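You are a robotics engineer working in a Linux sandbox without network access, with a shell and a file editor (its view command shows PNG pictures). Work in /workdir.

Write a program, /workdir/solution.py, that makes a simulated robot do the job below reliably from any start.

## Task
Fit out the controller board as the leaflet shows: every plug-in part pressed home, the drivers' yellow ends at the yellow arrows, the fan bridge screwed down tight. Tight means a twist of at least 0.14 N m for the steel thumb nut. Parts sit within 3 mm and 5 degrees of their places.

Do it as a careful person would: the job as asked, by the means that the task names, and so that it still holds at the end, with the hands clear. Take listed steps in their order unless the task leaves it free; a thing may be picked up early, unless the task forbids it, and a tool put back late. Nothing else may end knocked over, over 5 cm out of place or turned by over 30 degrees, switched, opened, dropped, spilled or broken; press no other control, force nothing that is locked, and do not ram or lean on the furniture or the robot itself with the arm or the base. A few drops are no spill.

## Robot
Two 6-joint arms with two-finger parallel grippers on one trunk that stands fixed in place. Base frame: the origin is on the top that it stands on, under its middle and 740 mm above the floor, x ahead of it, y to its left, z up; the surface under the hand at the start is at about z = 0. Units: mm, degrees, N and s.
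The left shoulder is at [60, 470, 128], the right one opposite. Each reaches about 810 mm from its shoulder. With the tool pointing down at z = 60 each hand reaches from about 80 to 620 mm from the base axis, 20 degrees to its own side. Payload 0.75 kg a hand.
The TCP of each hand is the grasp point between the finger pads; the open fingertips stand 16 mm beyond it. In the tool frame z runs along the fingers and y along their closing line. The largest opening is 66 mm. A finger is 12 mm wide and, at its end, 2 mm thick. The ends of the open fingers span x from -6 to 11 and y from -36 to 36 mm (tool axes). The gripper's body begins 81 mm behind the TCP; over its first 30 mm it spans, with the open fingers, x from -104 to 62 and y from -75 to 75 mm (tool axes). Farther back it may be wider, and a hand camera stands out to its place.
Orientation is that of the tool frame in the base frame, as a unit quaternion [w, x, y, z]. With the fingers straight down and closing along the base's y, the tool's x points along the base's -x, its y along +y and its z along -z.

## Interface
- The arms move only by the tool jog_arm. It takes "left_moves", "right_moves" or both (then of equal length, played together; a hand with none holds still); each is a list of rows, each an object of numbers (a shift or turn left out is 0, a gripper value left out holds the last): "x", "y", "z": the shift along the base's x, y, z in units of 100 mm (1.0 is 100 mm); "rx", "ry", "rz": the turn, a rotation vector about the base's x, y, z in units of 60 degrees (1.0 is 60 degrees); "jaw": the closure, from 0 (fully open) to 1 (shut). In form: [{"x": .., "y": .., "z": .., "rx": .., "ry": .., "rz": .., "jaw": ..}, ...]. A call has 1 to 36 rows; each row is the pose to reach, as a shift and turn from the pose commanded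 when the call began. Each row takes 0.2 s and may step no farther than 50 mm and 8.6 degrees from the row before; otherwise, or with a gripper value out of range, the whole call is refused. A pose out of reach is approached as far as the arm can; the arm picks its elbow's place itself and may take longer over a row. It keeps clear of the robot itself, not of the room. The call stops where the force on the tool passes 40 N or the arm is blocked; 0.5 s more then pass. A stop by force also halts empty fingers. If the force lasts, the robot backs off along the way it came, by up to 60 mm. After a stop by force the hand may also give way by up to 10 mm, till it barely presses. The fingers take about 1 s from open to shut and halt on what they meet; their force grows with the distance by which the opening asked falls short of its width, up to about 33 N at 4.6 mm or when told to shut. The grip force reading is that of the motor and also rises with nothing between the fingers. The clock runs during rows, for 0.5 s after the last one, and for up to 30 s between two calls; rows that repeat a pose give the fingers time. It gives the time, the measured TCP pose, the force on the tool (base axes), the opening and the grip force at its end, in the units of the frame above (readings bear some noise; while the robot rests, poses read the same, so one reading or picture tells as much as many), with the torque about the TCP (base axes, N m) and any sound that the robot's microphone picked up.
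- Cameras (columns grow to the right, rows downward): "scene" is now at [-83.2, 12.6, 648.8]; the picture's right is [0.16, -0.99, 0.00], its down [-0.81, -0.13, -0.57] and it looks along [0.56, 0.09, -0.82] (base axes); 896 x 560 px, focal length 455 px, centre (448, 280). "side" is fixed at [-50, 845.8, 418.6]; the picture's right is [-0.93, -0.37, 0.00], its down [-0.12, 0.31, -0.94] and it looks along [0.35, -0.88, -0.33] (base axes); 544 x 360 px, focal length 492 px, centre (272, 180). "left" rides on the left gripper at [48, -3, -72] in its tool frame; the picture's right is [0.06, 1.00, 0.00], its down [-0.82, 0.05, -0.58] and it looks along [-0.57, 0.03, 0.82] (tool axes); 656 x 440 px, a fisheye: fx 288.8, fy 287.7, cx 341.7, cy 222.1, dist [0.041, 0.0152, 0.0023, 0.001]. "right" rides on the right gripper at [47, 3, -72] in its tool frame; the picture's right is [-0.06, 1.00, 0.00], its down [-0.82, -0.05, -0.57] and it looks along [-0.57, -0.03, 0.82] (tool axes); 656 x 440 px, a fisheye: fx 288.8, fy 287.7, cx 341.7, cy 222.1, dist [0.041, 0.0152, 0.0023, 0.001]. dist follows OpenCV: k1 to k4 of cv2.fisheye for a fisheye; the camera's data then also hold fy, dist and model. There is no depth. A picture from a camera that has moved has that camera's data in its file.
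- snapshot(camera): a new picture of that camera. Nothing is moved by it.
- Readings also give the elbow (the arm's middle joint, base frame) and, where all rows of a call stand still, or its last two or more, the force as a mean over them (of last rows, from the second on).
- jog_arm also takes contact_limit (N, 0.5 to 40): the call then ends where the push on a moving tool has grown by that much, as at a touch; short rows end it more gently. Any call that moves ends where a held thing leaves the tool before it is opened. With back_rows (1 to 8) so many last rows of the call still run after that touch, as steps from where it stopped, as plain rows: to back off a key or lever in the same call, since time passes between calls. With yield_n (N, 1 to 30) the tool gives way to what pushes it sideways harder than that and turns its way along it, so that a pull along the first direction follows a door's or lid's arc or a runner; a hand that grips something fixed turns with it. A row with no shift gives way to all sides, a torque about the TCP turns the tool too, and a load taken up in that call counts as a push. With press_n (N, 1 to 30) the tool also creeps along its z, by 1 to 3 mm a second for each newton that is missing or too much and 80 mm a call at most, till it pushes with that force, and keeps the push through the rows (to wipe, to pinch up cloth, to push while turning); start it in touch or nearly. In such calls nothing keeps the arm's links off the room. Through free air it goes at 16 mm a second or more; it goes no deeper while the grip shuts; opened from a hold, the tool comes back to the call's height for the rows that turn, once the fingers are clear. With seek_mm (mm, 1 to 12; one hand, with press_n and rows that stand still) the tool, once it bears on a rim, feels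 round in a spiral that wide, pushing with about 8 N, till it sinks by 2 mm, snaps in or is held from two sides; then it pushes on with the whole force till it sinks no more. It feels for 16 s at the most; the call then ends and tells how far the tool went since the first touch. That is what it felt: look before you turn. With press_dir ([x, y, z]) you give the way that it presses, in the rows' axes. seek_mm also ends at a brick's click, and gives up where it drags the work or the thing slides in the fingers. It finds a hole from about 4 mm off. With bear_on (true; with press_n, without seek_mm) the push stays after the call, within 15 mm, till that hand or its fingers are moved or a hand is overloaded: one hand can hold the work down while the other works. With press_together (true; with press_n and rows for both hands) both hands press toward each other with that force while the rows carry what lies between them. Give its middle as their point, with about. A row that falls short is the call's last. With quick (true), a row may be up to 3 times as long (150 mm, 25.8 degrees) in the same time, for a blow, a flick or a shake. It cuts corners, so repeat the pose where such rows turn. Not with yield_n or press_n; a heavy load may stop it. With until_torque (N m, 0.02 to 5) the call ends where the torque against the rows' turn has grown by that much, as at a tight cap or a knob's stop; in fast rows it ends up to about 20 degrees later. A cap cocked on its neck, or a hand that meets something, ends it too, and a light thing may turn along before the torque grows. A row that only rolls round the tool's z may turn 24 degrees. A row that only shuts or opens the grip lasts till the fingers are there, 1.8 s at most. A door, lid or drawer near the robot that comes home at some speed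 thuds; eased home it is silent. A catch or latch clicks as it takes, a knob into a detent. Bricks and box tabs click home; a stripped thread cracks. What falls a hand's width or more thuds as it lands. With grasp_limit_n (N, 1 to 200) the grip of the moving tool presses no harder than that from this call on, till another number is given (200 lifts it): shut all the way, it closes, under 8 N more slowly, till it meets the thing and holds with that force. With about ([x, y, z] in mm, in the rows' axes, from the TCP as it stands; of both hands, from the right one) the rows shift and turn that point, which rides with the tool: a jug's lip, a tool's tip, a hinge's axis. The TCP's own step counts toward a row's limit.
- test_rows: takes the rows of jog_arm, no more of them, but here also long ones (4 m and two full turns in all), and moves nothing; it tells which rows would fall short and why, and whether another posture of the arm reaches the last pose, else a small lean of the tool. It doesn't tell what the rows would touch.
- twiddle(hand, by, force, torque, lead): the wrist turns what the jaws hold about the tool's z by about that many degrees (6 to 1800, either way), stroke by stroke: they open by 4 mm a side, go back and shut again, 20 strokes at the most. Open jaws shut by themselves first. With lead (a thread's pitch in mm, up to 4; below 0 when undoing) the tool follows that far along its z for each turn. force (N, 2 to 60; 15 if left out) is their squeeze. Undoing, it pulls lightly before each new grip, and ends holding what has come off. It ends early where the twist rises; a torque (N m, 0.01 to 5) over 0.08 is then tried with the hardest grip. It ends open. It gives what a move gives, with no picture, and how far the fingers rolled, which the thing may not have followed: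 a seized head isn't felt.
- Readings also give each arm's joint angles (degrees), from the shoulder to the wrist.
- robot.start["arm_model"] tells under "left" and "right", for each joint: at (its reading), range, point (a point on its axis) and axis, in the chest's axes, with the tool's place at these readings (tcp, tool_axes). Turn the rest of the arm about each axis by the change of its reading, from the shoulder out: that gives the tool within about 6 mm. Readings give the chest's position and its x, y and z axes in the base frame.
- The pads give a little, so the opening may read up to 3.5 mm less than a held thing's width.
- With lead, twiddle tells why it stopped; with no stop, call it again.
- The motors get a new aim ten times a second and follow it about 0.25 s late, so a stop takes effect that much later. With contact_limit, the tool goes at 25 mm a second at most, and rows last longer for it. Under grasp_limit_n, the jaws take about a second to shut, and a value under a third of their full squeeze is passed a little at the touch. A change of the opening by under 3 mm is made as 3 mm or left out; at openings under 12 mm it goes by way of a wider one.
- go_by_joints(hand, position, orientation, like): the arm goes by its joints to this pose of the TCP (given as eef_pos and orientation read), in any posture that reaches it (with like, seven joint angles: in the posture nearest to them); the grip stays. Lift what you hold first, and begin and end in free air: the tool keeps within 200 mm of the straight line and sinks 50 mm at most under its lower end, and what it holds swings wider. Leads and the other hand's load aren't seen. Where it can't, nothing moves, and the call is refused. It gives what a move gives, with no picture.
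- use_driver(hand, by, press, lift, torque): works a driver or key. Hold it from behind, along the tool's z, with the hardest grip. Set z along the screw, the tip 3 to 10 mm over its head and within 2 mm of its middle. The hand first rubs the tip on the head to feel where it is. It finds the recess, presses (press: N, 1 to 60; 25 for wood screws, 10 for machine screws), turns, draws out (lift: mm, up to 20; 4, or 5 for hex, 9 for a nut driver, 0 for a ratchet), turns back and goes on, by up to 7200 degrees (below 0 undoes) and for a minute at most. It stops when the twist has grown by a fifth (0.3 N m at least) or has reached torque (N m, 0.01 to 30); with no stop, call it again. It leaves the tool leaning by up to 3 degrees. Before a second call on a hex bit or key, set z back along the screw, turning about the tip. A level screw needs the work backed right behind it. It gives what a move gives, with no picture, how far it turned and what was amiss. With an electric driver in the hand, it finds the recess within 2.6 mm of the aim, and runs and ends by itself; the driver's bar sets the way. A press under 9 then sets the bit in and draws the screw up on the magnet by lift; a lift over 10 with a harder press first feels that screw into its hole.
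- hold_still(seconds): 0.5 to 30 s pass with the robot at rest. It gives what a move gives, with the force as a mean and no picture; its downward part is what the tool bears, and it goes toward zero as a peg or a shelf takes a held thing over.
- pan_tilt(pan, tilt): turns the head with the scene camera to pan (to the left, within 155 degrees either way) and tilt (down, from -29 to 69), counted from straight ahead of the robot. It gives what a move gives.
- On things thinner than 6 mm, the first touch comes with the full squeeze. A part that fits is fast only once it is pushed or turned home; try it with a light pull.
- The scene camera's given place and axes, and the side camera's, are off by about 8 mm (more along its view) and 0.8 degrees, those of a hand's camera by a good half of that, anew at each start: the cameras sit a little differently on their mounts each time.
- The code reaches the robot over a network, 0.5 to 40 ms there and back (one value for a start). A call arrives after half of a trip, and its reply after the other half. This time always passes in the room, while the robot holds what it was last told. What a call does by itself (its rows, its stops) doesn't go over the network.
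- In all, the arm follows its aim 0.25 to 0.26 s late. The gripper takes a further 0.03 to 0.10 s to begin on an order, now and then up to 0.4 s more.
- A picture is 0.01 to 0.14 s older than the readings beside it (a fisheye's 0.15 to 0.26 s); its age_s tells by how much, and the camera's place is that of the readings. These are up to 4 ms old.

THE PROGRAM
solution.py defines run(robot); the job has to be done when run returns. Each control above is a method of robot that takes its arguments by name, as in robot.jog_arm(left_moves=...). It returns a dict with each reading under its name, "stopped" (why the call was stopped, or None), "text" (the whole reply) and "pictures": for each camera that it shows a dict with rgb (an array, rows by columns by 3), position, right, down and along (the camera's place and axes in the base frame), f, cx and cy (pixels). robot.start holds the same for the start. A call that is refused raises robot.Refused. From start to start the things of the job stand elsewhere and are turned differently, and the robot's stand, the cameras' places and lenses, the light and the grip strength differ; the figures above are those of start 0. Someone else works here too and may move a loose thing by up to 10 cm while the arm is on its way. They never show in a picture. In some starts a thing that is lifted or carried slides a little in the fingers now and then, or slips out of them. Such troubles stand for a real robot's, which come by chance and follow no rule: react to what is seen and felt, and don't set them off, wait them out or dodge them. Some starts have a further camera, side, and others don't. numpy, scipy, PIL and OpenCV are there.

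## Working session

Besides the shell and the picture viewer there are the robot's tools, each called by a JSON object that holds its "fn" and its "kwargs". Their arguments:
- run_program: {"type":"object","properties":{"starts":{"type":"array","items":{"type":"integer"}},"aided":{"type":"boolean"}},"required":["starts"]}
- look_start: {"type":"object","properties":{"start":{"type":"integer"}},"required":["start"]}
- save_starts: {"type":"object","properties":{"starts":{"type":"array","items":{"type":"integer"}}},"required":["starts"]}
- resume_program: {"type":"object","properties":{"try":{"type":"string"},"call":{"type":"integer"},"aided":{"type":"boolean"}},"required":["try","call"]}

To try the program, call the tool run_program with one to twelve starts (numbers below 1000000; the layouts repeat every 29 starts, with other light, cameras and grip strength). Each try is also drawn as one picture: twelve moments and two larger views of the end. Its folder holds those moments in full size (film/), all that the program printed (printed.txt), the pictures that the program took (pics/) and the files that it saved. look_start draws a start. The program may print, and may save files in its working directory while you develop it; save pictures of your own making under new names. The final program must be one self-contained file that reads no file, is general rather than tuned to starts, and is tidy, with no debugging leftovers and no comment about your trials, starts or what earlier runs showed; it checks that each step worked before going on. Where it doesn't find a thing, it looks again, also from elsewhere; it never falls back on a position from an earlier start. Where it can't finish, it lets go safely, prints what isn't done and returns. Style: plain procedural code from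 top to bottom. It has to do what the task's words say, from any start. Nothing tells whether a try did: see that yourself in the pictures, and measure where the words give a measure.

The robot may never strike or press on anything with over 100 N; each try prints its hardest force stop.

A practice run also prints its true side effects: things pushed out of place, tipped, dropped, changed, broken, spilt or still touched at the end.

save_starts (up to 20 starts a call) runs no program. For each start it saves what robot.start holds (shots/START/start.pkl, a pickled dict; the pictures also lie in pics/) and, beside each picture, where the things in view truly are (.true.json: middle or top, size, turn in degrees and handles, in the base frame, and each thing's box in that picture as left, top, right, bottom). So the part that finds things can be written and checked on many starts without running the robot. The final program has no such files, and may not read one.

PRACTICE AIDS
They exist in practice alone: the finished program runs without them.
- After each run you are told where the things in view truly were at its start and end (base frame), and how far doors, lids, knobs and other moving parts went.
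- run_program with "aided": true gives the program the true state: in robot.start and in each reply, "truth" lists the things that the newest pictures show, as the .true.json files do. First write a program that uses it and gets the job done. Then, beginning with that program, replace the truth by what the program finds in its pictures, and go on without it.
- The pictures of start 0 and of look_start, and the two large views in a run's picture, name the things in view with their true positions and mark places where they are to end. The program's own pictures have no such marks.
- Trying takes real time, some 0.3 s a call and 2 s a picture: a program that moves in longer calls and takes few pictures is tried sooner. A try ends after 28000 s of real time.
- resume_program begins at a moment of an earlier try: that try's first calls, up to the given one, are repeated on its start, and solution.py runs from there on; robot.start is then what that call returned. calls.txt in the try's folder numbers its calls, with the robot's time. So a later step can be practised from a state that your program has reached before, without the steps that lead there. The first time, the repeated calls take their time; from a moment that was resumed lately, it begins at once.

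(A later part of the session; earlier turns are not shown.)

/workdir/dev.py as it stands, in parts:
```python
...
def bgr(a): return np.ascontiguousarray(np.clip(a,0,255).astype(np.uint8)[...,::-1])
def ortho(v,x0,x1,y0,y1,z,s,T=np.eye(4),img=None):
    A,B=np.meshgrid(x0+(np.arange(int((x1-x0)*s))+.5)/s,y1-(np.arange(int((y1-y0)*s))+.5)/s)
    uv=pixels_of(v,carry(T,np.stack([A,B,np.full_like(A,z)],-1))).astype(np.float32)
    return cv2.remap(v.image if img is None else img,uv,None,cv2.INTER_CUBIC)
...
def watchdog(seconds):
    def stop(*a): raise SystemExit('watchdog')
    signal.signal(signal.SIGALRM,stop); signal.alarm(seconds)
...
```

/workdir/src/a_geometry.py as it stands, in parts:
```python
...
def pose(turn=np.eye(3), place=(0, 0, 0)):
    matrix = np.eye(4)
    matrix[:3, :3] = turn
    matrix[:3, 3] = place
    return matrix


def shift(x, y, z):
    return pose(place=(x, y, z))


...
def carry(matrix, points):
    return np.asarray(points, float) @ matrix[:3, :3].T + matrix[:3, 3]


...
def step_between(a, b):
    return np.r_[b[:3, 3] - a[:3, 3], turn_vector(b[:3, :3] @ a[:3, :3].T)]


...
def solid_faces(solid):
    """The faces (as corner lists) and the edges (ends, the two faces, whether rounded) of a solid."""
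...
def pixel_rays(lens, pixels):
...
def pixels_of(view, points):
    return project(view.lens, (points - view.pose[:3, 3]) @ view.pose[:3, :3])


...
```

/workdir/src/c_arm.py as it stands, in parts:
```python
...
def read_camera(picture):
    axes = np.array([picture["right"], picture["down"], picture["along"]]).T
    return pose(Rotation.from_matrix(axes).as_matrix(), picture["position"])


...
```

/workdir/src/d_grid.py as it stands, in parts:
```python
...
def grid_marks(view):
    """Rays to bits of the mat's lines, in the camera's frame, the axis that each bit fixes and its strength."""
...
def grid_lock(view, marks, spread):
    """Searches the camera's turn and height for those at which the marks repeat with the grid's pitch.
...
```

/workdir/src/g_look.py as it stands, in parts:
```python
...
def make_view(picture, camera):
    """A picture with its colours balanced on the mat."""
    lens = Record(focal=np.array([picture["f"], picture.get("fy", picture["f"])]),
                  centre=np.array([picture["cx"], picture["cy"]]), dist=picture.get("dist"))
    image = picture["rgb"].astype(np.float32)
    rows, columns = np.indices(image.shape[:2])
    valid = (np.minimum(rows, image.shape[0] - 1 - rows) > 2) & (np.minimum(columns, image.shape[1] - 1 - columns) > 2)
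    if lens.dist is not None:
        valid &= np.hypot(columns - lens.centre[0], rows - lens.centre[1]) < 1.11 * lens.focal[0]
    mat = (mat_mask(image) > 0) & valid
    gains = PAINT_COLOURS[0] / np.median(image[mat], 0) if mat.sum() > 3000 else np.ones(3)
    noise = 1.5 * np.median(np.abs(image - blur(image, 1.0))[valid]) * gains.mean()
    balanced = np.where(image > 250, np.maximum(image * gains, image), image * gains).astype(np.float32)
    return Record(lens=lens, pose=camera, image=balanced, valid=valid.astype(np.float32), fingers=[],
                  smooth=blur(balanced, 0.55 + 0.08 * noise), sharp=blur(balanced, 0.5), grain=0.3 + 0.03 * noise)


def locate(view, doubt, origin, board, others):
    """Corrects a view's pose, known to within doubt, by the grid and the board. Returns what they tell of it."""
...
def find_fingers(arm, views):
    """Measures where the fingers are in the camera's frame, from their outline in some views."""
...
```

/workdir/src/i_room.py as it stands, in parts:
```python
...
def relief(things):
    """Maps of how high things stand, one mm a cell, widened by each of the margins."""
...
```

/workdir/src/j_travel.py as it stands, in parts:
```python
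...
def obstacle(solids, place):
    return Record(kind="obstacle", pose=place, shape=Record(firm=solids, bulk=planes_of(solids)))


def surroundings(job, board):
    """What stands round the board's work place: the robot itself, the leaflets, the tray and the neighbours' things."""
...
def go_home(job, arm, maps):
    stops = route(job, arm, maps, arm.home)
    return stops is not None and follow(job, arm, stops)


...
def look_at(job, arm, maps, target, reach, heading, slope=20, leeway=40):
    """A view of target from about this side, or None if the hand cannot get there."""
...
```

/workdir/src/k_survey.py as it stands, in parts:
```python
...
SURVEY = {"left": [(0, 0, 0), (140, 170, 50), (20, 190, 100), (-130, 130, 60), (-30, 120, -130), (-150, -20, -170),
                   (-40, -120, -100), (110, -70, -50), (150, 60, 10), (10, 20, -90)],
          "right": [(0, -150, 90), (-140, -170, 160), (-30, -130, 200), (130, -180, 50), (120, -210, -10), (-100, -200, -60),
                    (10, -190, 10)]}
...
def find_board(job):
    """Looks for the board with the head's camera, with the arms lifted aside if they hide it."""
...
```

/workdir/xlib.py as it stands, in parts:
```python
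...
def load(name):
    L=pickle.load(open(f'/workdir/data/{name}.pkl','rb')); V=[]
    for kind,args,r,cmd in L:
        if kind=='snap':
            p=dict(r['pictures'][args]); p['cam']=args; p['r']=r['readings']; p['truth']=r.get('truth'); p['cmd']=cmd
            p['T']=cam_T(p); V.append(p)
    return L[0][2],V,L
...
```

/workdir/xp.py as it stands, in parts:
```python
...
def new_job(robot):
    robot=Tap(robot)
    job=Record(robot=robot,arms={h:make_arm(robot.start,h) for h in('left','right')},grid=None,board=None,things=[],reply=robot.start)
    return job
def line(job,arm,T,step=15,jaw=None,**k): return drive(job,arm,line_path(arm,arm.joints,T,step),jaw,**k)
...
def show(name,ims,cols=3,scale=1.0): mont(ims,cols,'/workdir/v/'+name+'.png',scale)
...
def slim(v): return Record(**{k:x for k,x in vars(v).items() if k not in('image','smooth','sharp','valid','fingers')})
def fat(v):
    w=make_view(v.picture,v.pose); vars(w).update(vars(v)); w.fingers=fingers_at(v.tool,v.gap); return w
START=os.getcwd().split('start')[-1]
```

```bash
cd /workdir && cat > solution.py <<'EOF'
import sys; sys.path.insert(0,'/workdir')
from xp import *
def run(robot):
    watchdog(800)
    job=new_job(robot); OUT={'start':robot.start}
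    place=find_board(job); job.surroundings=surroundings(job,place); OUT['place']=place
    maps=relief([*job.surroundings, obstacle([box((-300, 230), (-320, 400), (0, 70), "mat")], place)])
    truths=[robot.start.get('truth')]
    for hand in ('left','right'):
        A=job.arms[hand]; V=[]
        for x,y,heading in SURVEY[hand]:
            t=time.process_time()
            v=look_at(job,A,maps,carry(place,(x,y,0)),230,heading)
            if v is None: print(hand,x,y,'none'); continue
            v.truth=job.robot.truth; V.append(v)
            print(hand,x,y,'t',job.reply['t'],v.located,v.marks_met,'fix',A.fix.step*[1,1,1,57,57,57] if A.fix else None,'cpu %.1f'%(time.process_time()-t))
        find_fingers(A,[v for v in V if v.located][-5:])
        print('home',go_home(job,A,maps),job.reply['t'],A.errors*np.r_[[1]*11,[57]*3,[1]*3,[57]*3])
        OUT[hand]=[slim(v) for v in V]
    OUT['arms']=job.arms; OUT['grid']=job.grid; OUT['truth']=job.robot.truth
    pickle.dump(OUT,open('/workdir/data/survey_%s.pkl'%START,'wb'))
EOF
sed -i 's/(-30, -130, 200)/(-30, -130, 170)/' src/k_survey.py; cat start0/pics/000_scene.true.json 2>/dev/null | head -c 600; ls start0/pics
```

```text
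000_left.json
000_left.png
000_right.json
000_right.png
000_scene.json
000_scene.png
000_side.json
000_side.png
```

View /workdir/start0/pics/000_scene.png

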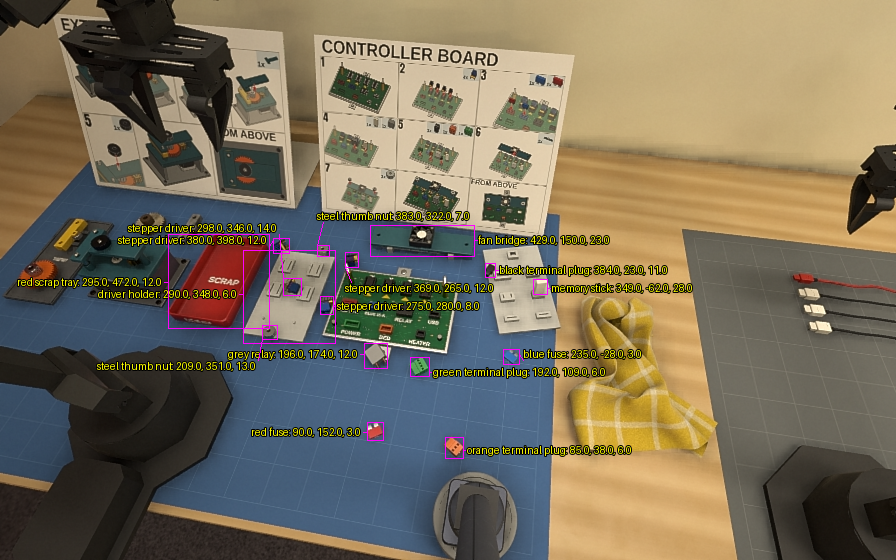

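{"fn": "run_program", "kwargs": {"starts": [0,1,2,3], "aided": true}}

```text
start 0: the program ran to its end; ended at 49 s after 55 calls; force stops 0; side effects: none; picture: runs/017_start0/film.png
truly, at the start (base frame, mm): fan bridge middle [429.0, 150.0, 23.0], turned -89.0 degrees; stepper driver middle [298.0, 346.0, 14.0], turned -98.0 degrees; stepper driver middle [275.0, 280.0, 8.0], turned -161.0 degrees; stepper driver middle [380.0, 398.0, 12.0], turned 53.0 degrees; stepper driver middle [369.0, 265.0, 12.0], turned -160.0 degrees; red fuse middle [90.0, 152.0, 3.0], turned -57.0 degrees; blue fuse middle [235.0, -28.0, 3.0], turned -123.0 degrees; grey relay middle [196.0, 174.0, 12.0], turned 133.0 degrees; memory stick middle [349.0, -62.0, 28.0], turned -74.0 degrees; green terminal plug middle [192.0, 109.0, 6.0], turned 38.0 degrees; orange terminal plug middle [85.0, 38.0, 6.0], turned -32.0 degrees; black terminal plug middle [384.0, 23.0, 11.0], turned 121.0 degrees; steel thumb nut middle [209.0, 351.0, 13.0], turned -161.0 degrees; steel thumb nut middle [383.0, 322.0, 7.0], turned -32.0 degrees; driver holder middle [290.0, 348.0, 6.0], turned -90.0 degrees; red scrap tray middle [295.0, 472.0, 12.0], turned -90.0 degrees
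truly, at the end (base frame, mm): fan bridge middle [429.0, 150.0, 23.0], turned -89.0 degrees; stepper driver middle [298.0, 346.0, 14.0], turned -98.0 degrees; stepper driver middle [275.0, 280.0, 8.0], turned -161.0 degrees; stepper driver middle [380.0, 398.0, 12.0], turned 53.0 degrees; stepper driver middle [369.0, 265.0, 12.0], turned -160.0 degrees; red fuse middle [90.0, 152.0, 3.0], turned -57.0 degrees; blue fuse middle [235.0, -28.0, 3.0], turned -123.0 degrees; grey relay middle [196.0, 174.0, 12.0], turned 133.0 degrees; memory stick middle [349.0, -62.0, 28.0], turned -74.0 degrees; green terminal plug middle [192.0, 109.0, 6.0], turned 38.0 degrees; orange terminal plug middle [85.0, 38.0, 6.0], turned -32.0 degrees; black terminal plug middle [384.0, 23.0, 11.0], turned 121.0 degrees; steel thumb nut middle [209.0, 351.0, 13.0], turned -161.0 degrees; steel thumb nut middle [383.0, 322.0, 7.0], turned -32.0 degrees; driver holder middle [290.0, 348.0, 6.0], turned -90.0 degrees; red scrap tray middle [295.0, 472.0, 12.0], turned -90.0 degrees
left 0 0 t 2.5 True (np.int64(118), 123) fix [ 0.04 -0.04  0.01  0.01  0.01 -0.01] cpu 0.2
left 140 170 t 4.9 True (np.int64(104), 115) fix [-0.04  0.12  0.28  0.02  0.08 -0.  ] cpu 0.1
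left 20 190 t 7.2 True (np.int64(198), 214) fix [-0.01 -0.    0.    0.    0.06 -0.04] cpu 0.1
left -130 130 t 9.6 True (np.int64(164), 170) fix [-0.3  -0.08 -0.04  0.01  0.1   0.02] cpu 0.1
left -30 120 t 14.1 True (np.int64(193), 205) fix [ 0.   -0.17 -0.16 -0.01 -0.02 -0.16] cpu 0.1
left -150 -20 t 16.4 True (np.int64(248), 256) fix [ 0.25 -0.17 -0.06 -0.    0.11  0.01] cpu 0.1
left -40 -120 t 18.9 True (np.int64(183), 194) fix [-0.04 -0.39  0.31  0.19  0.05  0.03] cpu 0.2
left 110 -70 t 21.0 True (np.int64(107), 117) fix [ 0.05 -0.42  0.1   0.01 -0.06  0.03] cpu 0.1
left 150 60 t 23.3 False (np.int64(86), 91) fix [ 0.05 -0.42  0.1   0.01 -0.06  0.03] cpu 0.1
left 10 20 t 26.1 True (np.int64(197), 214) fix [-0.02 -0.42  0.1   0.03 -0.03  0.02] cpu 0.1
home True 28.6 [-0.21  0.17 -0.19  0.78  3.21 -2.6   0.   -0.1  -0.07 -5.84  0.35  0.15  0.02  0.   -0.35  2.09  4.27 -0.37  0.29  0.28]
right 0 -150 t 31.3 True (np.int64(183), 187) fix [-0.05 -0.08 -0.07  0.01 -0.01  0.01] cpu 0.2
right -140 -170 t 33.7 True (np.int64(184), 188) fix [-0.13  0.24  0.09  0.02 -0.01  0.01] cpu 0.1
right -30 -130 t 36.1 True (np.int64(201), 203) fix [-0.23 -0.45  0.23  0.02  0.   -0.08] cpu 0.1
right 130 -180 t 39.0 True (np.int64(61), 64) fix [-0.32 -0.14  0.   -0.01 -0.02 -0.  ] cpu 0.1
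right 120 -210 t 41.5 False (np.int64(47), 50) fix [-0.32 -0.14  0.   -0.01 -0.02 -0.  ] cpu 0.1
right -100 -200 t 44.0 True (np.int64(135), 137) fix [-0.18  0.03 -0.02  0.05  0.08 -0.01] cpu 0.1
right 10 -190 t 46.7 True (np.int64(80), 84) fix [-0.04 -0.63 -0.16 -0.04  0.    0.02] cpu 0.1
home True 49.4 [  0.17   0.33  -0.26  -0.44  -0.88   2.8    0.04  -0.13 -16.11  -7.71  -1.26  -0.05   0.08  -0.    -3.11  -3.82   2.56   0.14  -0.11  -0.08]

start 1: the program ran to its end; ended at 48 s after 55 calls; force stops 0; side effects: none; picture: runs/017_start1/film.png
truly, at the start (base frame, mm): fan bridge middle [422.0, 173.0, 23.0], turned 85.0 degrees; stepper driver middle [316.0, 340.0, 14.0], turned -158.0 degrees; stepper driver middle [97.0, 223.0, 12.0], turned 127.0 degrees; stepper driver middle [395.0, 363.0, 12.0], turned -7.0 degrees; stepper driver middle [344.0, 292.0, 12.0], turned -91.0 degrees; red fuse middle [423.0, 31.0, 3.0], turned -165.0 degrees; blue fuse middle [164.0, 169.0, 3.0], turned 81.0 degrees; grey relay middle [408.0, -65.0, 8.0], turned -76.0 degrees; memory stick middle [268.0, -34.0, 28.0], turned -90.0 degrees; green terminal plug middle [312.0, 56.0, 6.0], turned -74.0 degrees; orange terminal plug middle [244.0, 20.0, 12.0], turned -7.0 degrees; black terminal plug middle [368.0, 23.0, 11.0], turned -94.0 degrees; steel thumb nut middle [476.0, 336.0, 7.0], turned -36.0 degrees; steel thumb nut middle [277.0, 300.0, 13.0], turned 25.0 degrees; red scrap tray middle [295.0, 472.0, 12.0], turned -90.0 degrees; driver holder middle [290.0, 348.0, 6.0], turned -90.0 degrees
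truly, at the end (base frame, mm): fan bridge middle [422.0, 173.0, 23.0], turned 85.0 degrees; stepper driver middle [316.0, 340.0, 14.0], turned -158.0 degrees; stepper driver middle [97.0, 223.0, 12.0], turned 127.0 degrees; stepper driver middle [395.0, 363.0, 12.0], turned -7.0 degrees; stepper driver middle [344.0, 292.0, 12.0], turned -91.0 degrees; red fuse middle [423.0, 31.0, 3.0], turned -165.0 degrees; blue fuse middle [164.0, 169.0, 3.0], turned 81.0 degrees; grey relay middle [408.0, -65.0, 8.0], turned -76.0 degrees; memory stick middle [268.0, -34.0, 28.0], turned -90.0 degrees; green terminal plug middle [312.0, 56.0, 6.0], turned -74.0 degrees; orange terminal plug middle [244.0, 20.0, 12.0], turned -7.0 degrees; black terminal plug middle [368.0, 23.0, 11.0], turned -94.0 degrees; steel thumb nut middle [476.0, 336.0, 7.0], turned -36.0 degrees; steel thumb nut middle [277.0, 300.0, 13.0], turned 25.0 degrees; driver holder middle [290.0, 348.0, 6.0], turned -90.0 degrees; red scrap tray middle [295.0, 472.0, 12.0], turned -90.0 degrees
left 0 0 t 2.6 True (np.int64(115), 120) fix [-0.    0.05 -0.01 -0.02  0.    0.  ] cpu 0.2
left 140 170 t 4.9 True (np.int64(142), 149) fix [-0.07  0.1  -0.46  0.04  0.05 -0.01] cpu 0.1
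left 20 190 t 7.2 True (np.int64(226), 234) fix [-0.01 -0.04 -0.24 -0.01  0.01 -0.02] cpu 0.1
left -130 130 t 9.4 True (np.int64(189), 190) fix [ 0.26 -0.03  0.34 -0.03  0.02  0.1 ] cpu 0.1
left -30 120 t 13.8 True (np.int64(292), 299) fix [-0.3  -0.07 -0.05 -0.01 -0.02 -0.03] cpu 0.1
left -150 -20 t 16.1 True (np.int64(239), 251) fix [-0.1   0.    0.39 -0.01 -0.   -0.05] cpu 0.1
left -40 -120 t 18.5 True (np.int64(208), 220) fix [-0.17 -0.19  0.1   0.11  0.01  0.03] cpu 0.1
left 110 -70 t 20.5 True (np.int64(145), 150) fix [-0.27 -0.04 -0.06 -0.02 -0.01  0.04] cpu 0.1
left 150 60 t 22.7 True (np.int64(150), 154) fix [ 0.27  0.08  0.03  0.01  0.05 -0.02] cpu 0.2
left 10 20 t 25.4 True (np.int64(217), 229) fix [-0.11  0.05  0.15  0.03  0.02 -0.02] cpu 0.1
home True 27.9 [-0.6  -0.27 -0.07  1.81 -2.01 -0.87 -0.   -0.02 -6.19  3.98  0.05 -0.25  0.29  0.01 -0.15  1.55  2.94 -0.13 -0.05 -0.01]
right 0 -150 t 30.6 True (np.int64(217), 220) fix [ 0.04  0.01 -0.01  0.    0.01 -0.  ] cpu 0.2
right -140 -170 t 32.9 True (np.int64(168), 169) fix [-0.1  -0.06 -0.19 -0.01  0.02  0.01] cpu 0.1
right -30 -130 t 35.2 True (np.int64(227), 234) fix [-0.08 -0.12  0.09  0.03  0.    0.02] cpu 0.1
right 130 -180 t 38.1 True (np.int64(142), 147) fix [ 0.12  0.05  0.01 -0.02 -0.04  0.01] cpu 0.1
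right 120 -210 t 40.4 True (np.int64(84), 91) fix [ 0.18 -0.04  0.11 -0.08 -0.   -0.02] cpu 0.1
right -100 -200 t 42.9 True (np.int64(116), 116) fix [-0.01  0.03  0.07  0.06  0.08  0.02] cpu 0.1
right 10 -190 t 45.5 True (np.int64(136), 139) fix [-0.   -0.23 -0.24 -0.03 -0.01 -0.01] cpu 0.1
home True 48.2 [ 0.68  0.06  0.13 -2.39  1.    0.2  -0.16  0.07  4.75 -1.35 -0.04 -0.04  0.02 -0.01 -0.75  2.21  7.12 -0.21 -0.09 -0.05]

start 2: the program ran to its end; ended at 48 s after 55 calls; force stops 0; side effects: none; picture: runs/017_start2/film.png
truly, at the start (base frame, mm): fan bridge middle [421.0, 161.0, 23.0], turned -90.0 degrees; stepper driver middle [240.0, 371.0, 18.0], turned -91.0 degrees; stepper driver middle [239.0, 319.0, 18.0], turned -91.0 degrees; stepper driver middle [290.0, 370.0, 18.0], turned -91.0 degrees; stepper driver middle [333.0, 351.0, 10.0], turned -1.0 degrees; red fuse middle [120.0, 204.0, 3.0], turned 81.0 degrees; blue fuse middle [362.0, 110.0, 3.0], turned 84.0 degrees; grey relay middle [445.0, 7.0, 8.0], turned 161.0 degrees; memory stick middle [208.0, -58.0, 28.0], turned -77.0 degrees; green terminal plug middle [337.0, 19.0, 6.0], turned -109.0 degrees; orange terminal plug middle [183.0, -29.0, 12.0], turned 147.0 degrees; black terminal plug middle [333.0, 59.0, 5.0], turned 140.0 degrees; steel thumb nut middle [361.0, 253.0, 7.0], turned 51.0 degrees; steel thumb nut middle [403.0, 301.0, 7.0], turned 65.0 degrees; driver holder middle [240.0, 345.0, 6.0], turned -91.0 degrees; black thumb nut middle [280.0, 630.0, 94.0], turned -90.0 degrees
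truly, at the end (base frame, mm): fan bridge middle [421.0, 161.0, 23.0], turned -90.0 degrees; stepper driver middle [240.0, 371.0, 18.0], turned -91.0 degrees; stepper driver middle [239.0, 319.0, 18.0], turned -91.0 degrees; stepper driver middle [290.0, 370.0, 18.0], turned -91.0 degrees; stepper driver middle [333.0, 351.0, 10.0], turned -1.0 degrees; red fuse middle [120.0, 204.0, 3.0], turned 81.0 degrees; blue fuse middle [362.0, 110.0, 3.0], turned 84.0 degrees; grey relay middle [445.0, 7.0, 8.0], turned 161.0 degrees; memory stick middle [208.0, -58.0, 28.0], turned -77.0 degrees; green terminal plug middle [337.0, 19.0, 6.0], turned -109.0 degrees; orange terminal plug middle [183.0, -29.0, 12.0], turned 147.0 degrees; black terminal plug middle [333.0, 59.0, 5.0], turned 140.0 degrees; steel thumb nut middle [361.0, 253.0, 7.0], turned 51.0 degrees; steel thumb nut middle [403.0, 301.0, 7.0], turned 65.0 degrees; red scrap tray middle [295.0, 472.0, 12.0], turned -90.0 degrees; driver holder middle [240.0, 345.0, 6.0], turned -91.0 degrees
left 0 0 t 2.5 True (np.int64(95), 103) fix [ 0.02  0.02  0.02 -0.    0.01  0.  ] cpu 0.2
left 140 170 t 4.8 True (np.int64(143), 151) fix [ 0.05  0.1  -0.02  0.04 -0.04 -0.01] cpu 0.1
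left 20 190 t 7.1 True (np.int64(220), 240) fix [ 0.01  0.05  0.05  0.04 -0.03  0.06] cpu 0.1
left -130 130 t 9.4 True (np.int64(135), 145) fix [ 0.04  0.04  0.13  0.07 -0.1   0.02] cpu 0.1
left -30 120 t 13.8 True (np.int64(195), 212) fix [-0.14  0.14 -0.14  0.03  0.01 -0.03] cpu 0.1
left -150 -20 t 16.1 True (np.int64(193), 201) fix [-0.35  0.05  0.22 -0.03  0.08 -0.05] cpu 0.1
left -40 -120 t 18.5 True (np.int64(181), 191) fix [-0.03  0.19  0.41  0.19  0.07 -0.02] cpu 0.1
left 110 -70 t 20.5 True (np.int64(135), 138) fix [-0.02  0.22  0.01 -0.   -0.07  0.01] cpu 0.1
left 150 60 t 22.7 True (np.int64(155), 164) fix [ 0.27 -0.11 -0.15  0.04  0.   -0.04] cpu 0.1
left 10 20 t 25.4 True (np.int64(202), 207) fix [-0.22  0.06 -0.04 -0.03 -0.06 -0.03] cpu 0.1
home True 27.8 [-0.38 -0.01 -0.3   1.08  1.35  0.36  0.06 -0.12  0.    3.68  0.12 -0.03  0.02  0.   -1.91  1.16  1.22  0.12 -0.43 -0.27]
right 0 -150 t 30.6 True (np.int64(197), 204) fix [ 0.03  0.02 -0.01 -0.    0.01  0.  ] cpu 0.2
right -140 -170 t 32.9 True (np.int64(162), 165) fix [-0.07 -0.06 -0.13 -0.    0.01  0.01] cpu 0.1
right -30 -130 t 35.1 True (np.int64(216), 225) fix [ 0.07 -0.15  0.22 -0.03 -0.04 -0.01] cpu 0.1
right 130 -180 t 38.0 True (np.int64(161), 162) fix [ 0.13  0.15 -0.86  0.03  0.03  0.04] cpu 0.1
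right 120 -210 t 40.3 True (np.int64(91), 94) fix [ 0.06 -0.24  0.35 -0.09  0.11  0.  ] cpu 0.1
right -100 -200 t 42.8 True (np.int64(85), 87) fix [-0.12  0.2  -0.12  0.06  0.04 -0.03] cpu 0.1
right 10 -190 t 45.4 True (np.int64(136), 144) fix [ 0.1  -0.35 -0.37 -0.08 -0.04 -0.01] cpu 0.1
home True 48.0 [ 0.33  0.1   0.01 -1.01  1.02  1.95 -0.07  0.01  1.78  1.74  0.03  0.08  0.13 -0.    0.27  1.4   7.04 -0.02  0.06 -0.02]

start 3: the program ran to its end; ended at 47 s after 55 calls; force stops 0; side effects: none; picture: runs/017_start3/film.png
truly, at the start (base frame, mm): fan bridge middle [443.0, 157.0, 23.0], turned -82.0 degrees; stepper driver middle [290.0, 374.0, 18.0], turned -90.0 degrees; stepper driver middle [299.0, 289.0, 10.0], turned -99.0 degrees; stepper driver middle [340.0, 374.0, 18.0], turned -90.0 degrees; stepper driver middle [486.0, 304.0, 12.0], turned -42.0 degrees; red fuse middle [366.0, 197.0, 3.0], turned 78.0 degrees; blue fuse middle [243.0, -64.0, 5.0], turned 21.0 degrees; grey relay middle [167.0, 233.0, 8.0], turned -173.0 degrees; memory stick middle [169.0, -55.0, 28.0], turned -74.0 degrees; green terminal plug middle [97.0, -21.0, 12.0], turned 92.0 degrees; orange terminal plug middle [217.0, -17.0, 12.0], turned -175.0 degrees; black terminal plug middle [246.0, 36.0, 11.0], turned -77.0 degrees; steel thumb nut middle [369.0, 240.0, 7.0], turned 40.0 degrees; steel thumb nut middle [89.0, 272.0, 7.0], turned 99.0 degrees; driver holder middle [290.0, 348.0, 6.0], turned -90.0 degrees; red scrap tray middle [295.0, 472.0, 12.0], turned -90.0 degrees
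truly, at the end (base frame, mm): fan bridge middle [443.0, 157.0, 23.0], turned -82.0 degrees; stepper driver middle [290.0, 374.0, 18.0], turned -90.0 degrees; stepper driver middle [299.0, 289.0, 10.0], turned -99.0 degrees; stepper driver middle [340.0, 374.0, 18.0], turned -90.0 degrees; stepper driver middle [486.0, 304.0, 12.0], turned -42.0 degrees; red fuse middle [366.0, 197.0, 3.0], turned 78.0 degrees; blue fuse middle [243.0, -64.0, 5.0], turned 21.0 degrees; grey relay middle [167.0, 233.0, 8.0], turned -173.0 degrees; memory stick middle [169.0, -55.0, 28.0], turned -74.0 degrees; green terminal plug middle [97.0, -21.0, 12.0], turned 92.0 degrees; orange terminal plug middle [217.0, -17.0, 12.0], turned -175.0 degrees; black terminal plug middle [246.0, 36.0, 11.0], turned -77.0 degrees; steel thumb nut middle [369.0, 240.0, 7.0], turned 40.0 degrees; steel thumb nut middle [89.0, 272.0, 7.0], turned 99.0 degrees; driver holder middle [290.0, 348.0, 6.0], turned -90.0 degrees; red scrap tray middle [295.0, 472.0, 12.0], turned -90.0 degrees
left 0 0 t 2.2 True (np.int64(108), 112) fix [-0.02  0.   -0.04 -0.   -0.01  0.  ] cpu 0.2
left 140 170 t 4.5 True (np.int64(106), 112) fix [-0.14 -0.28 -0.05  0.04 -0.03 -0.03] cpu 0.1
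left 20 190 t 6.7 True (np.int64(180), 186) fix [-0.01 -0.34 -0.22 -0.02  0.03 -0.16] cpu 0.1
left -130 130 t 9.0 True (np.int64(155), 157) fix [-0.    0.12  0.05  0.01 -0.03 -0.01] cpu 0.1
left -30 120 t 13.3 True (np.int64(210), 221) fix [ 0.41  0.02 -0.03 -0.04 -0.03  0.03] cpu 0.1
left -150 -20 t 15.5 True (np.int64(199), 202) fix [-0.14 -0.13  0.05 -0.04  0.14  0.06] cpu 0.1
left -40 -120 t 17.9 True (np.int64(224), 225) fix [-0.13 -0.14  0.41  0.08 -0.03  0.02] cpu 0.1
left 110 -70 t 19.9 True (np.int64(145), 147) fix [-0.17 -0.02  0.1   0.06 -0.01  0.07] cpu 0.1
left 150 60 t 22.0 True (np.int64(180), 188) fix [ 0.19  0.07  0.56  0.05  0.11 -0.  ] cpu 0.1
left 10 20 t 24.7 True (np.int64(207), 210) fix [ 0.03  0.27 -0.12  0.1  -0.15 -0.02] cpu 0.1
home True 27.1 [ 0.3   0.25  0.04 -0.87 -0.77  1.22 -0.14  0.01  3.64 -2.53 -1.02  0.07  0.09 -0.    4.86 -4.38 -1.72 -0.17  0.21 -0.01]
right 0 -150 t 29.8 True (np.int64(170), 175) fix [ 0.   -0.    0.01  0.    0.   -0.01] cpu 0.2
right -140 -170 t 32.2 True (np.int64(104), 107) fix [-0.03 -0.06  0.28 -0.01  0.01  0.01] cpu 0.1
right -30 -130 t 34.4 True (np.int64(187), 194) fix [-0.21  0.02 -0.4   0.09  0.05  0.05] cpu 0.1
right 130 -180 t 37.3 True (np.int64(145), 156) fix [ 0.13  0.02  0.51 -0.04 -0.02 -0.04] cpu 0.1
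right 120 -210 t 39.7 True (np.int64(118), 121) fix [ 0.15  0.06 -2.35 -0.12  0.08 -0.01] cpu 0.1
right -100 -200 t 42.1 True (np.int64(70), 71) fix [ 0.18 -0.26  0.    0.06  0.02 -0.04] cpu 0.1
right 10 -190 t 44.8 True (np.int64(162), 165) fix [-0.1  -0.04  0.33  0.11  0.01  0.01] cpu 0.1
home True 47.4 [ 0.1  -0.13 -0.02 -0.8  -0.99 -3.84  0.1   0.02  3.84 -3.29  0.4   0.07  0.1  -0.    0.4   2.46 -1.65 -0.14 -0.22 -0.06]
```

```bash
cd /workdir && sed -i 's/^            print(hand,x,y,.t.*$//; s/^        print(.home.,go_home(job,A,maps).*$/        go_home(job,A,maps)/' solution.py && cat solution.py | tail -14 && cat > t17.py <<'EOF'
from xp import *
D=pickle.load(open('data/survey_0.pkl','rb'))
V=[fat(v) for v in D['left']+D['right']]
show('a',[bgr(v.image) for v in V],4,0.7)
EOF
timeout 100 python t17.py
```

```text
    truths=[robot.start.get('truth')]
    for hand in ('left','right'):
        A=job.arms[hand]; V=[]
        for x,y,heading in SURVEY[hand]:
            t=time.process_time()
            v=look_at(job,A,maps,carry(place,(x,y,0)),230,heading)
            if v is None: print(hand,x,y,'none'); continue
            v.truth=job.robot.truth; V.append(v)

        find_fingers(A,[v for v in V if v.located][-5:])
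        go_home(job,A,maps)
        OUT[hand]=[slim(v) for v in V]
    OUT['arms']=job.arms; OUT['grid']=job.grid; OUT['truth']=job.robot.truth
    pickle.dump(OUT,open('/workdir/data/survey_%s.pkl'%START,'wb'))
```

View /workdir/v/a.png

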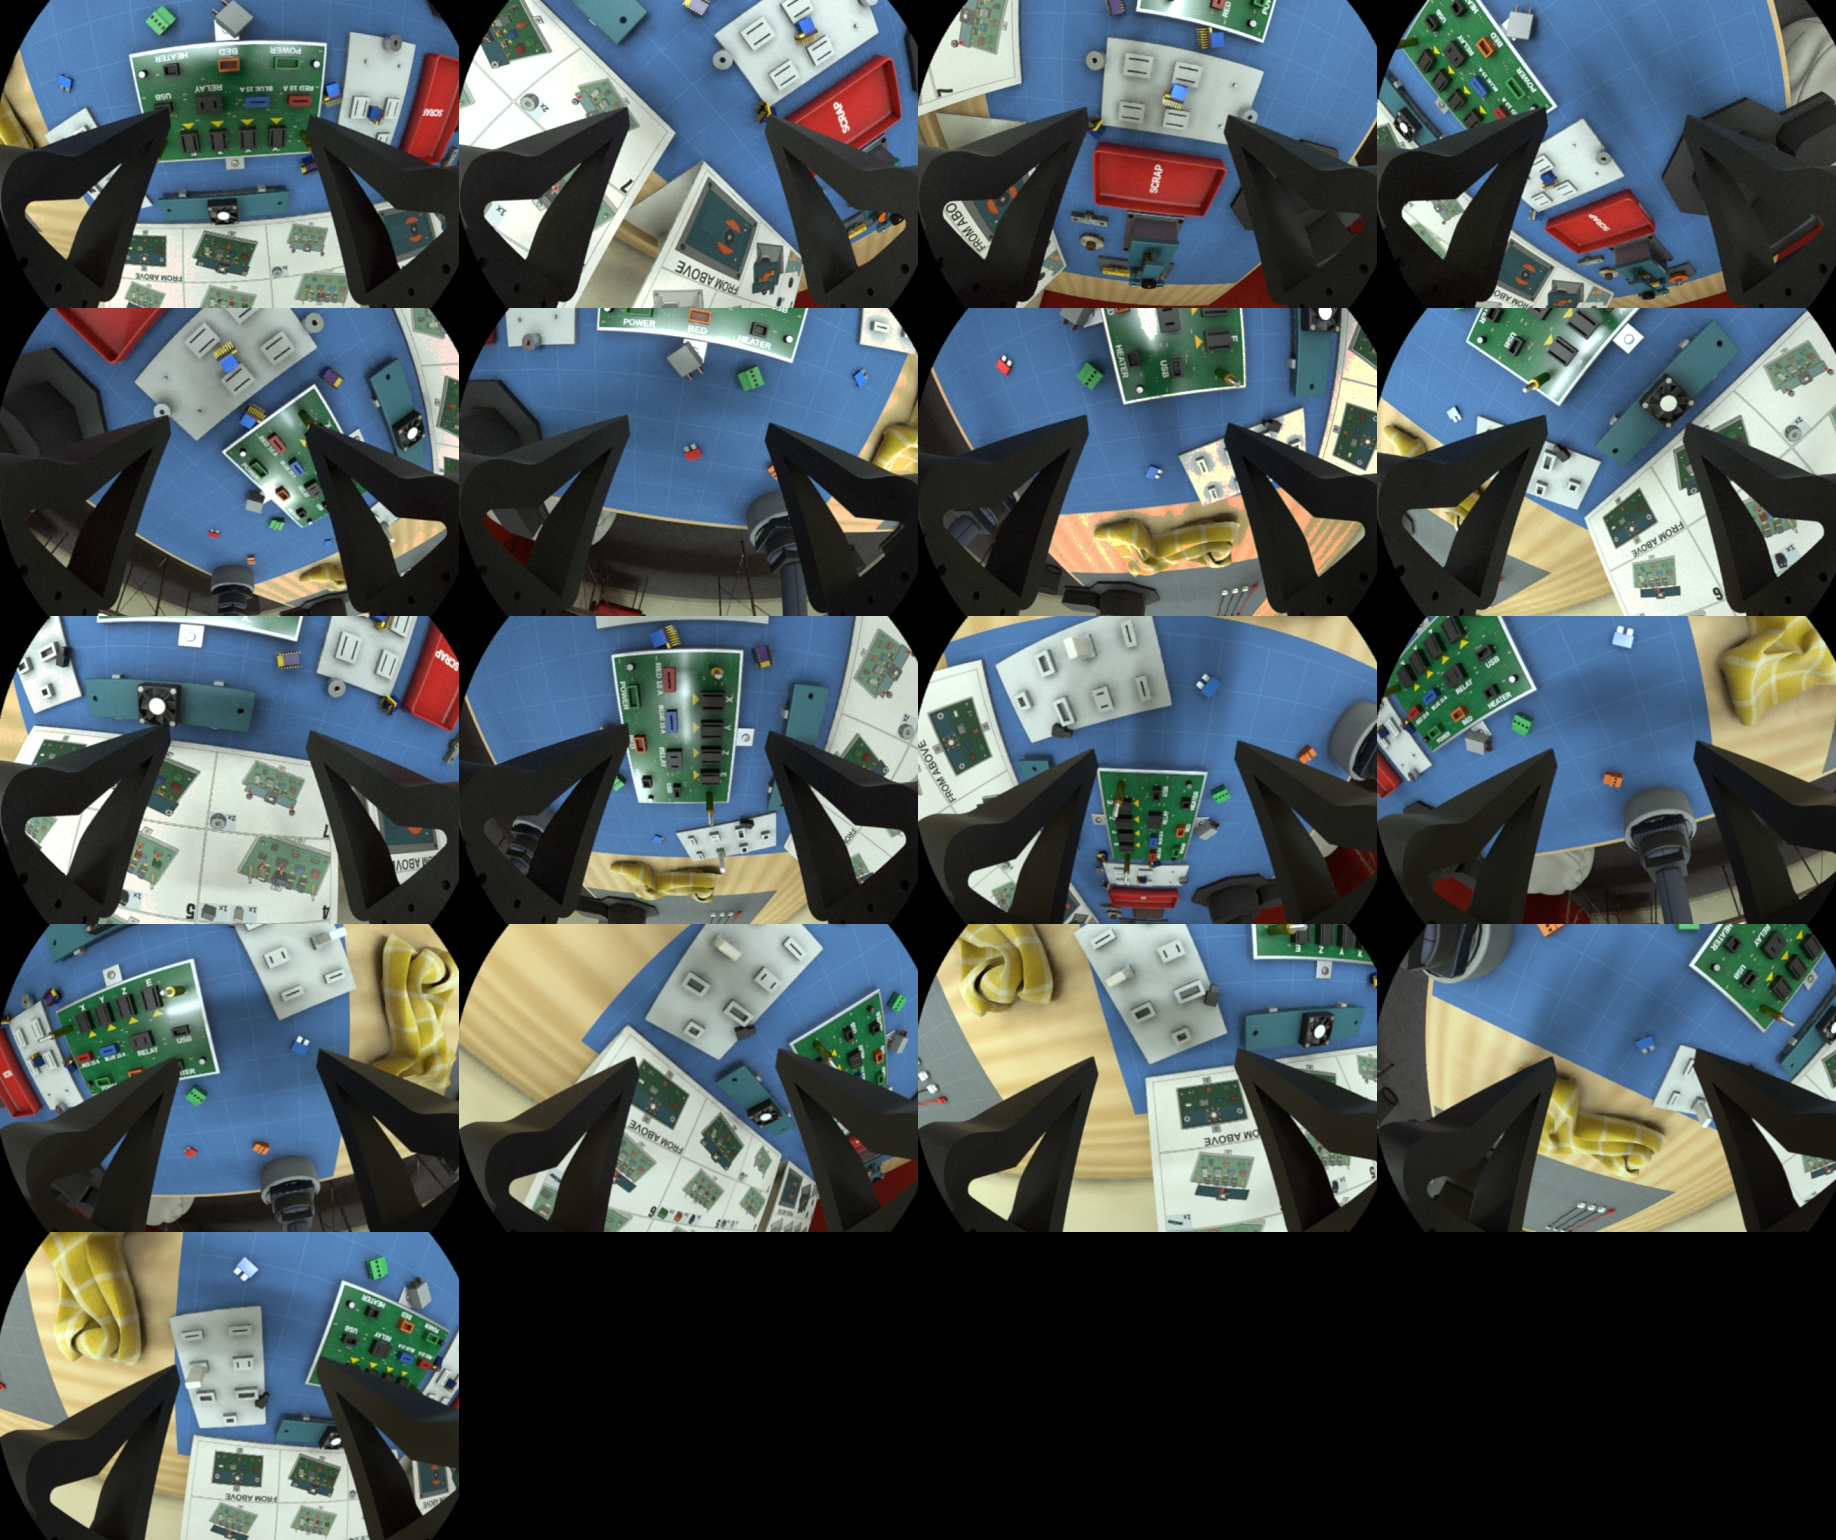

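```bash
cd /workdir && python - <<'EOF'
import re
s=open('src/g_look.py').read()
s=s.replace("balanced = np.where(image > 250, np.maximum(image * gains, image), image * gains).astype(np.float32)","balanced = (image * gains).astype(np.float32)")
open('src/g_look.py','w').write(s)
EOF
cat > t17.py <<'EOF'
from xp import *
ims=[]
for st in range(4):
    D=pickle.load(open(f'data/survey_{st}.pkl','rb'))
    V=[fat(v) for v in D['left']+D['right']]
    off=(D['grid'])%50-25
    print(st,off,D['arms']['left'].limits.T)
    S=[];
    for v in V:
        m=v.valid.copy()
        for f in v.fingers:
            for s in f.shape.solids:
                P=np.concatenate([np.linspace(a,b,8) for a,b,*_ in solid_faces(s)[1]])
                cv2.fillConvexPoly(m,cv2.convexHull(pixels_of(v,carry(f.pose,P)).astype(np.int32)),0)
        m=cv2.erode(m,np.ones((9,9)))
        o=ortho(v,-50,650,-250,650,0,0.8,T=shift(*off,0)); k=ortho(v,-50,650,-250,650,0,0.8,T=shift(*off,0),img=m)>0.9
        o[~k]=np.nan; S.append(o)
    o=bgr(np.nan_to_num(np.nanmedian(S,0)))
    for x in range(0,650,100): cv2.line(o,(int((x+50)*.8),0),(int((x+50)*.8),720),(0,0,255),1)
    for y in range(-200,650,100): cv2.line(o,(0,int((650-y)*.8)),(560,int((650-y)*.8)),(0,0,255),1)
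    ims.append(o)
show('a',ims,4,0.85)
EOF
timeout 200 python t17.py 2>&1 | grep -v Warn
```

```text
  o=bgr(np.nan_to_num(np.nanmedian(S,0)))
0 [-10.    -6.82] [[-175.05 -182.76   -9.25 -174.98 -105.   -174.99]
 [ 174.95   -8.76  166.75  175.02  126.    175.01]]
1 [1.17 2.35] [[-175.   -182.8    -9.16 -175.04 -105.15 -174.99]
 [ 175.     -8.8   166.84  174.96  125.85  175.01]]
2 [-2.15  3.68] [[-174.99 -182.81   -9.2  -175.03 -104.98 -174.91]
 [ 175.01   -8.81  166.8   174.97  126.02  175.09]]
3 [ 5.87 -1.96] [[-175.06 -182.73   -9.27 -174.98 -104.97 -175.01]
 [ 174.94   -8.73  166.73  175.02  126.03  174.99]]
```

View /workdir/v/a.png

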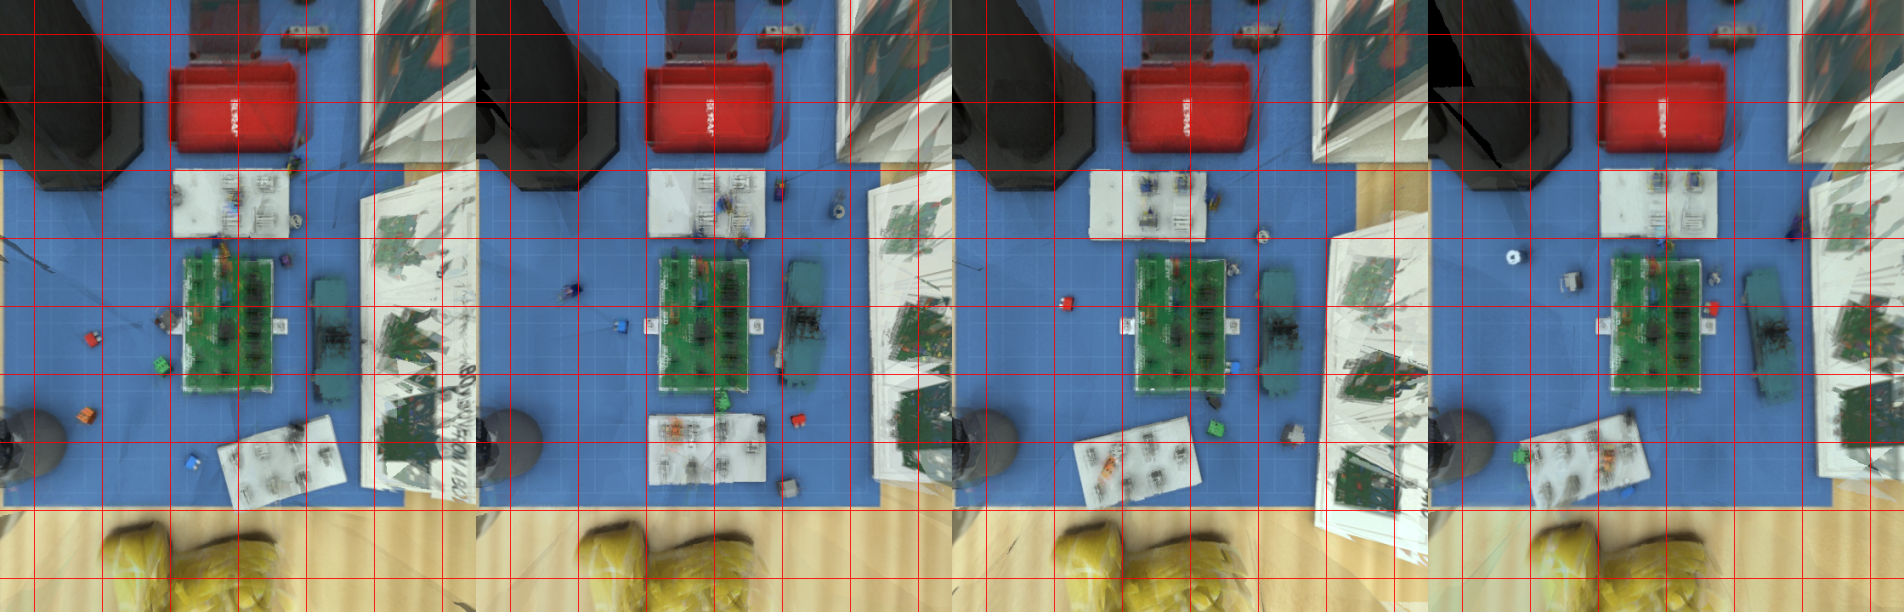

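```bash
cd /workdir && cat > t17.py <<'EOF'
from xp import *
D=pickle.load(open(f'data/survey_0.pkl','rb')); p=D['start']['pictures']['scene']; v=make_view(p,read_camera(p))
v.pose,_=grid_lock(v,grid_marks(v),0.02)
d=np.diag(np.r_[8,8,12,.015,.015,.015]**2); v.pose=read_camera(p); locate(v,d,np.array([25.,25]),None,[]); print(v.marks_met, step_between(read_camera(p),v.pose))
def ray(px): return v.pose[:3,:3]@pixel_rays(v.lens,np.array(px,float))
e=v.pose[:3,3]
def gr(px): r=ray(px); return e-r*e[2]/r[2]
for b,t in (((547,234),(574,55)),((322,212),(315,35)),((293,207),(283,31)),((100,190),(55,15))):
    B=gr(b); r=ray(t); T=e+r*(B[1]-e[1])/r[1]; print(B,T,np.degrees(np.arctan2(T[0]-B[0],T[2])))
V=[fat(v) for v in D['left']+D['right']]
show('a',[bgr(V[i].image) for i in (1,13,14)],3,1)
EOF
timeout 200 python t17.py 2>&1 | grep -v Warn
```

```text
(np.int64(46), 47) [ 2.23  3.54  1.25  0.    0.   -0.  ]
[493.45 -75.6    0.  ] [717.46 -75.6  219.18] 45.624437140528336
[480.99 356.69   0.  ] [635.67 356.69 261.02] 30.65173378663065
[484.82 416.92   0.  ] [645.38 416.92 258.04] 31.89040148896501
[468.45 818.46   0.  ] [622.14 818.46 265.67] 30.04899914655389
```

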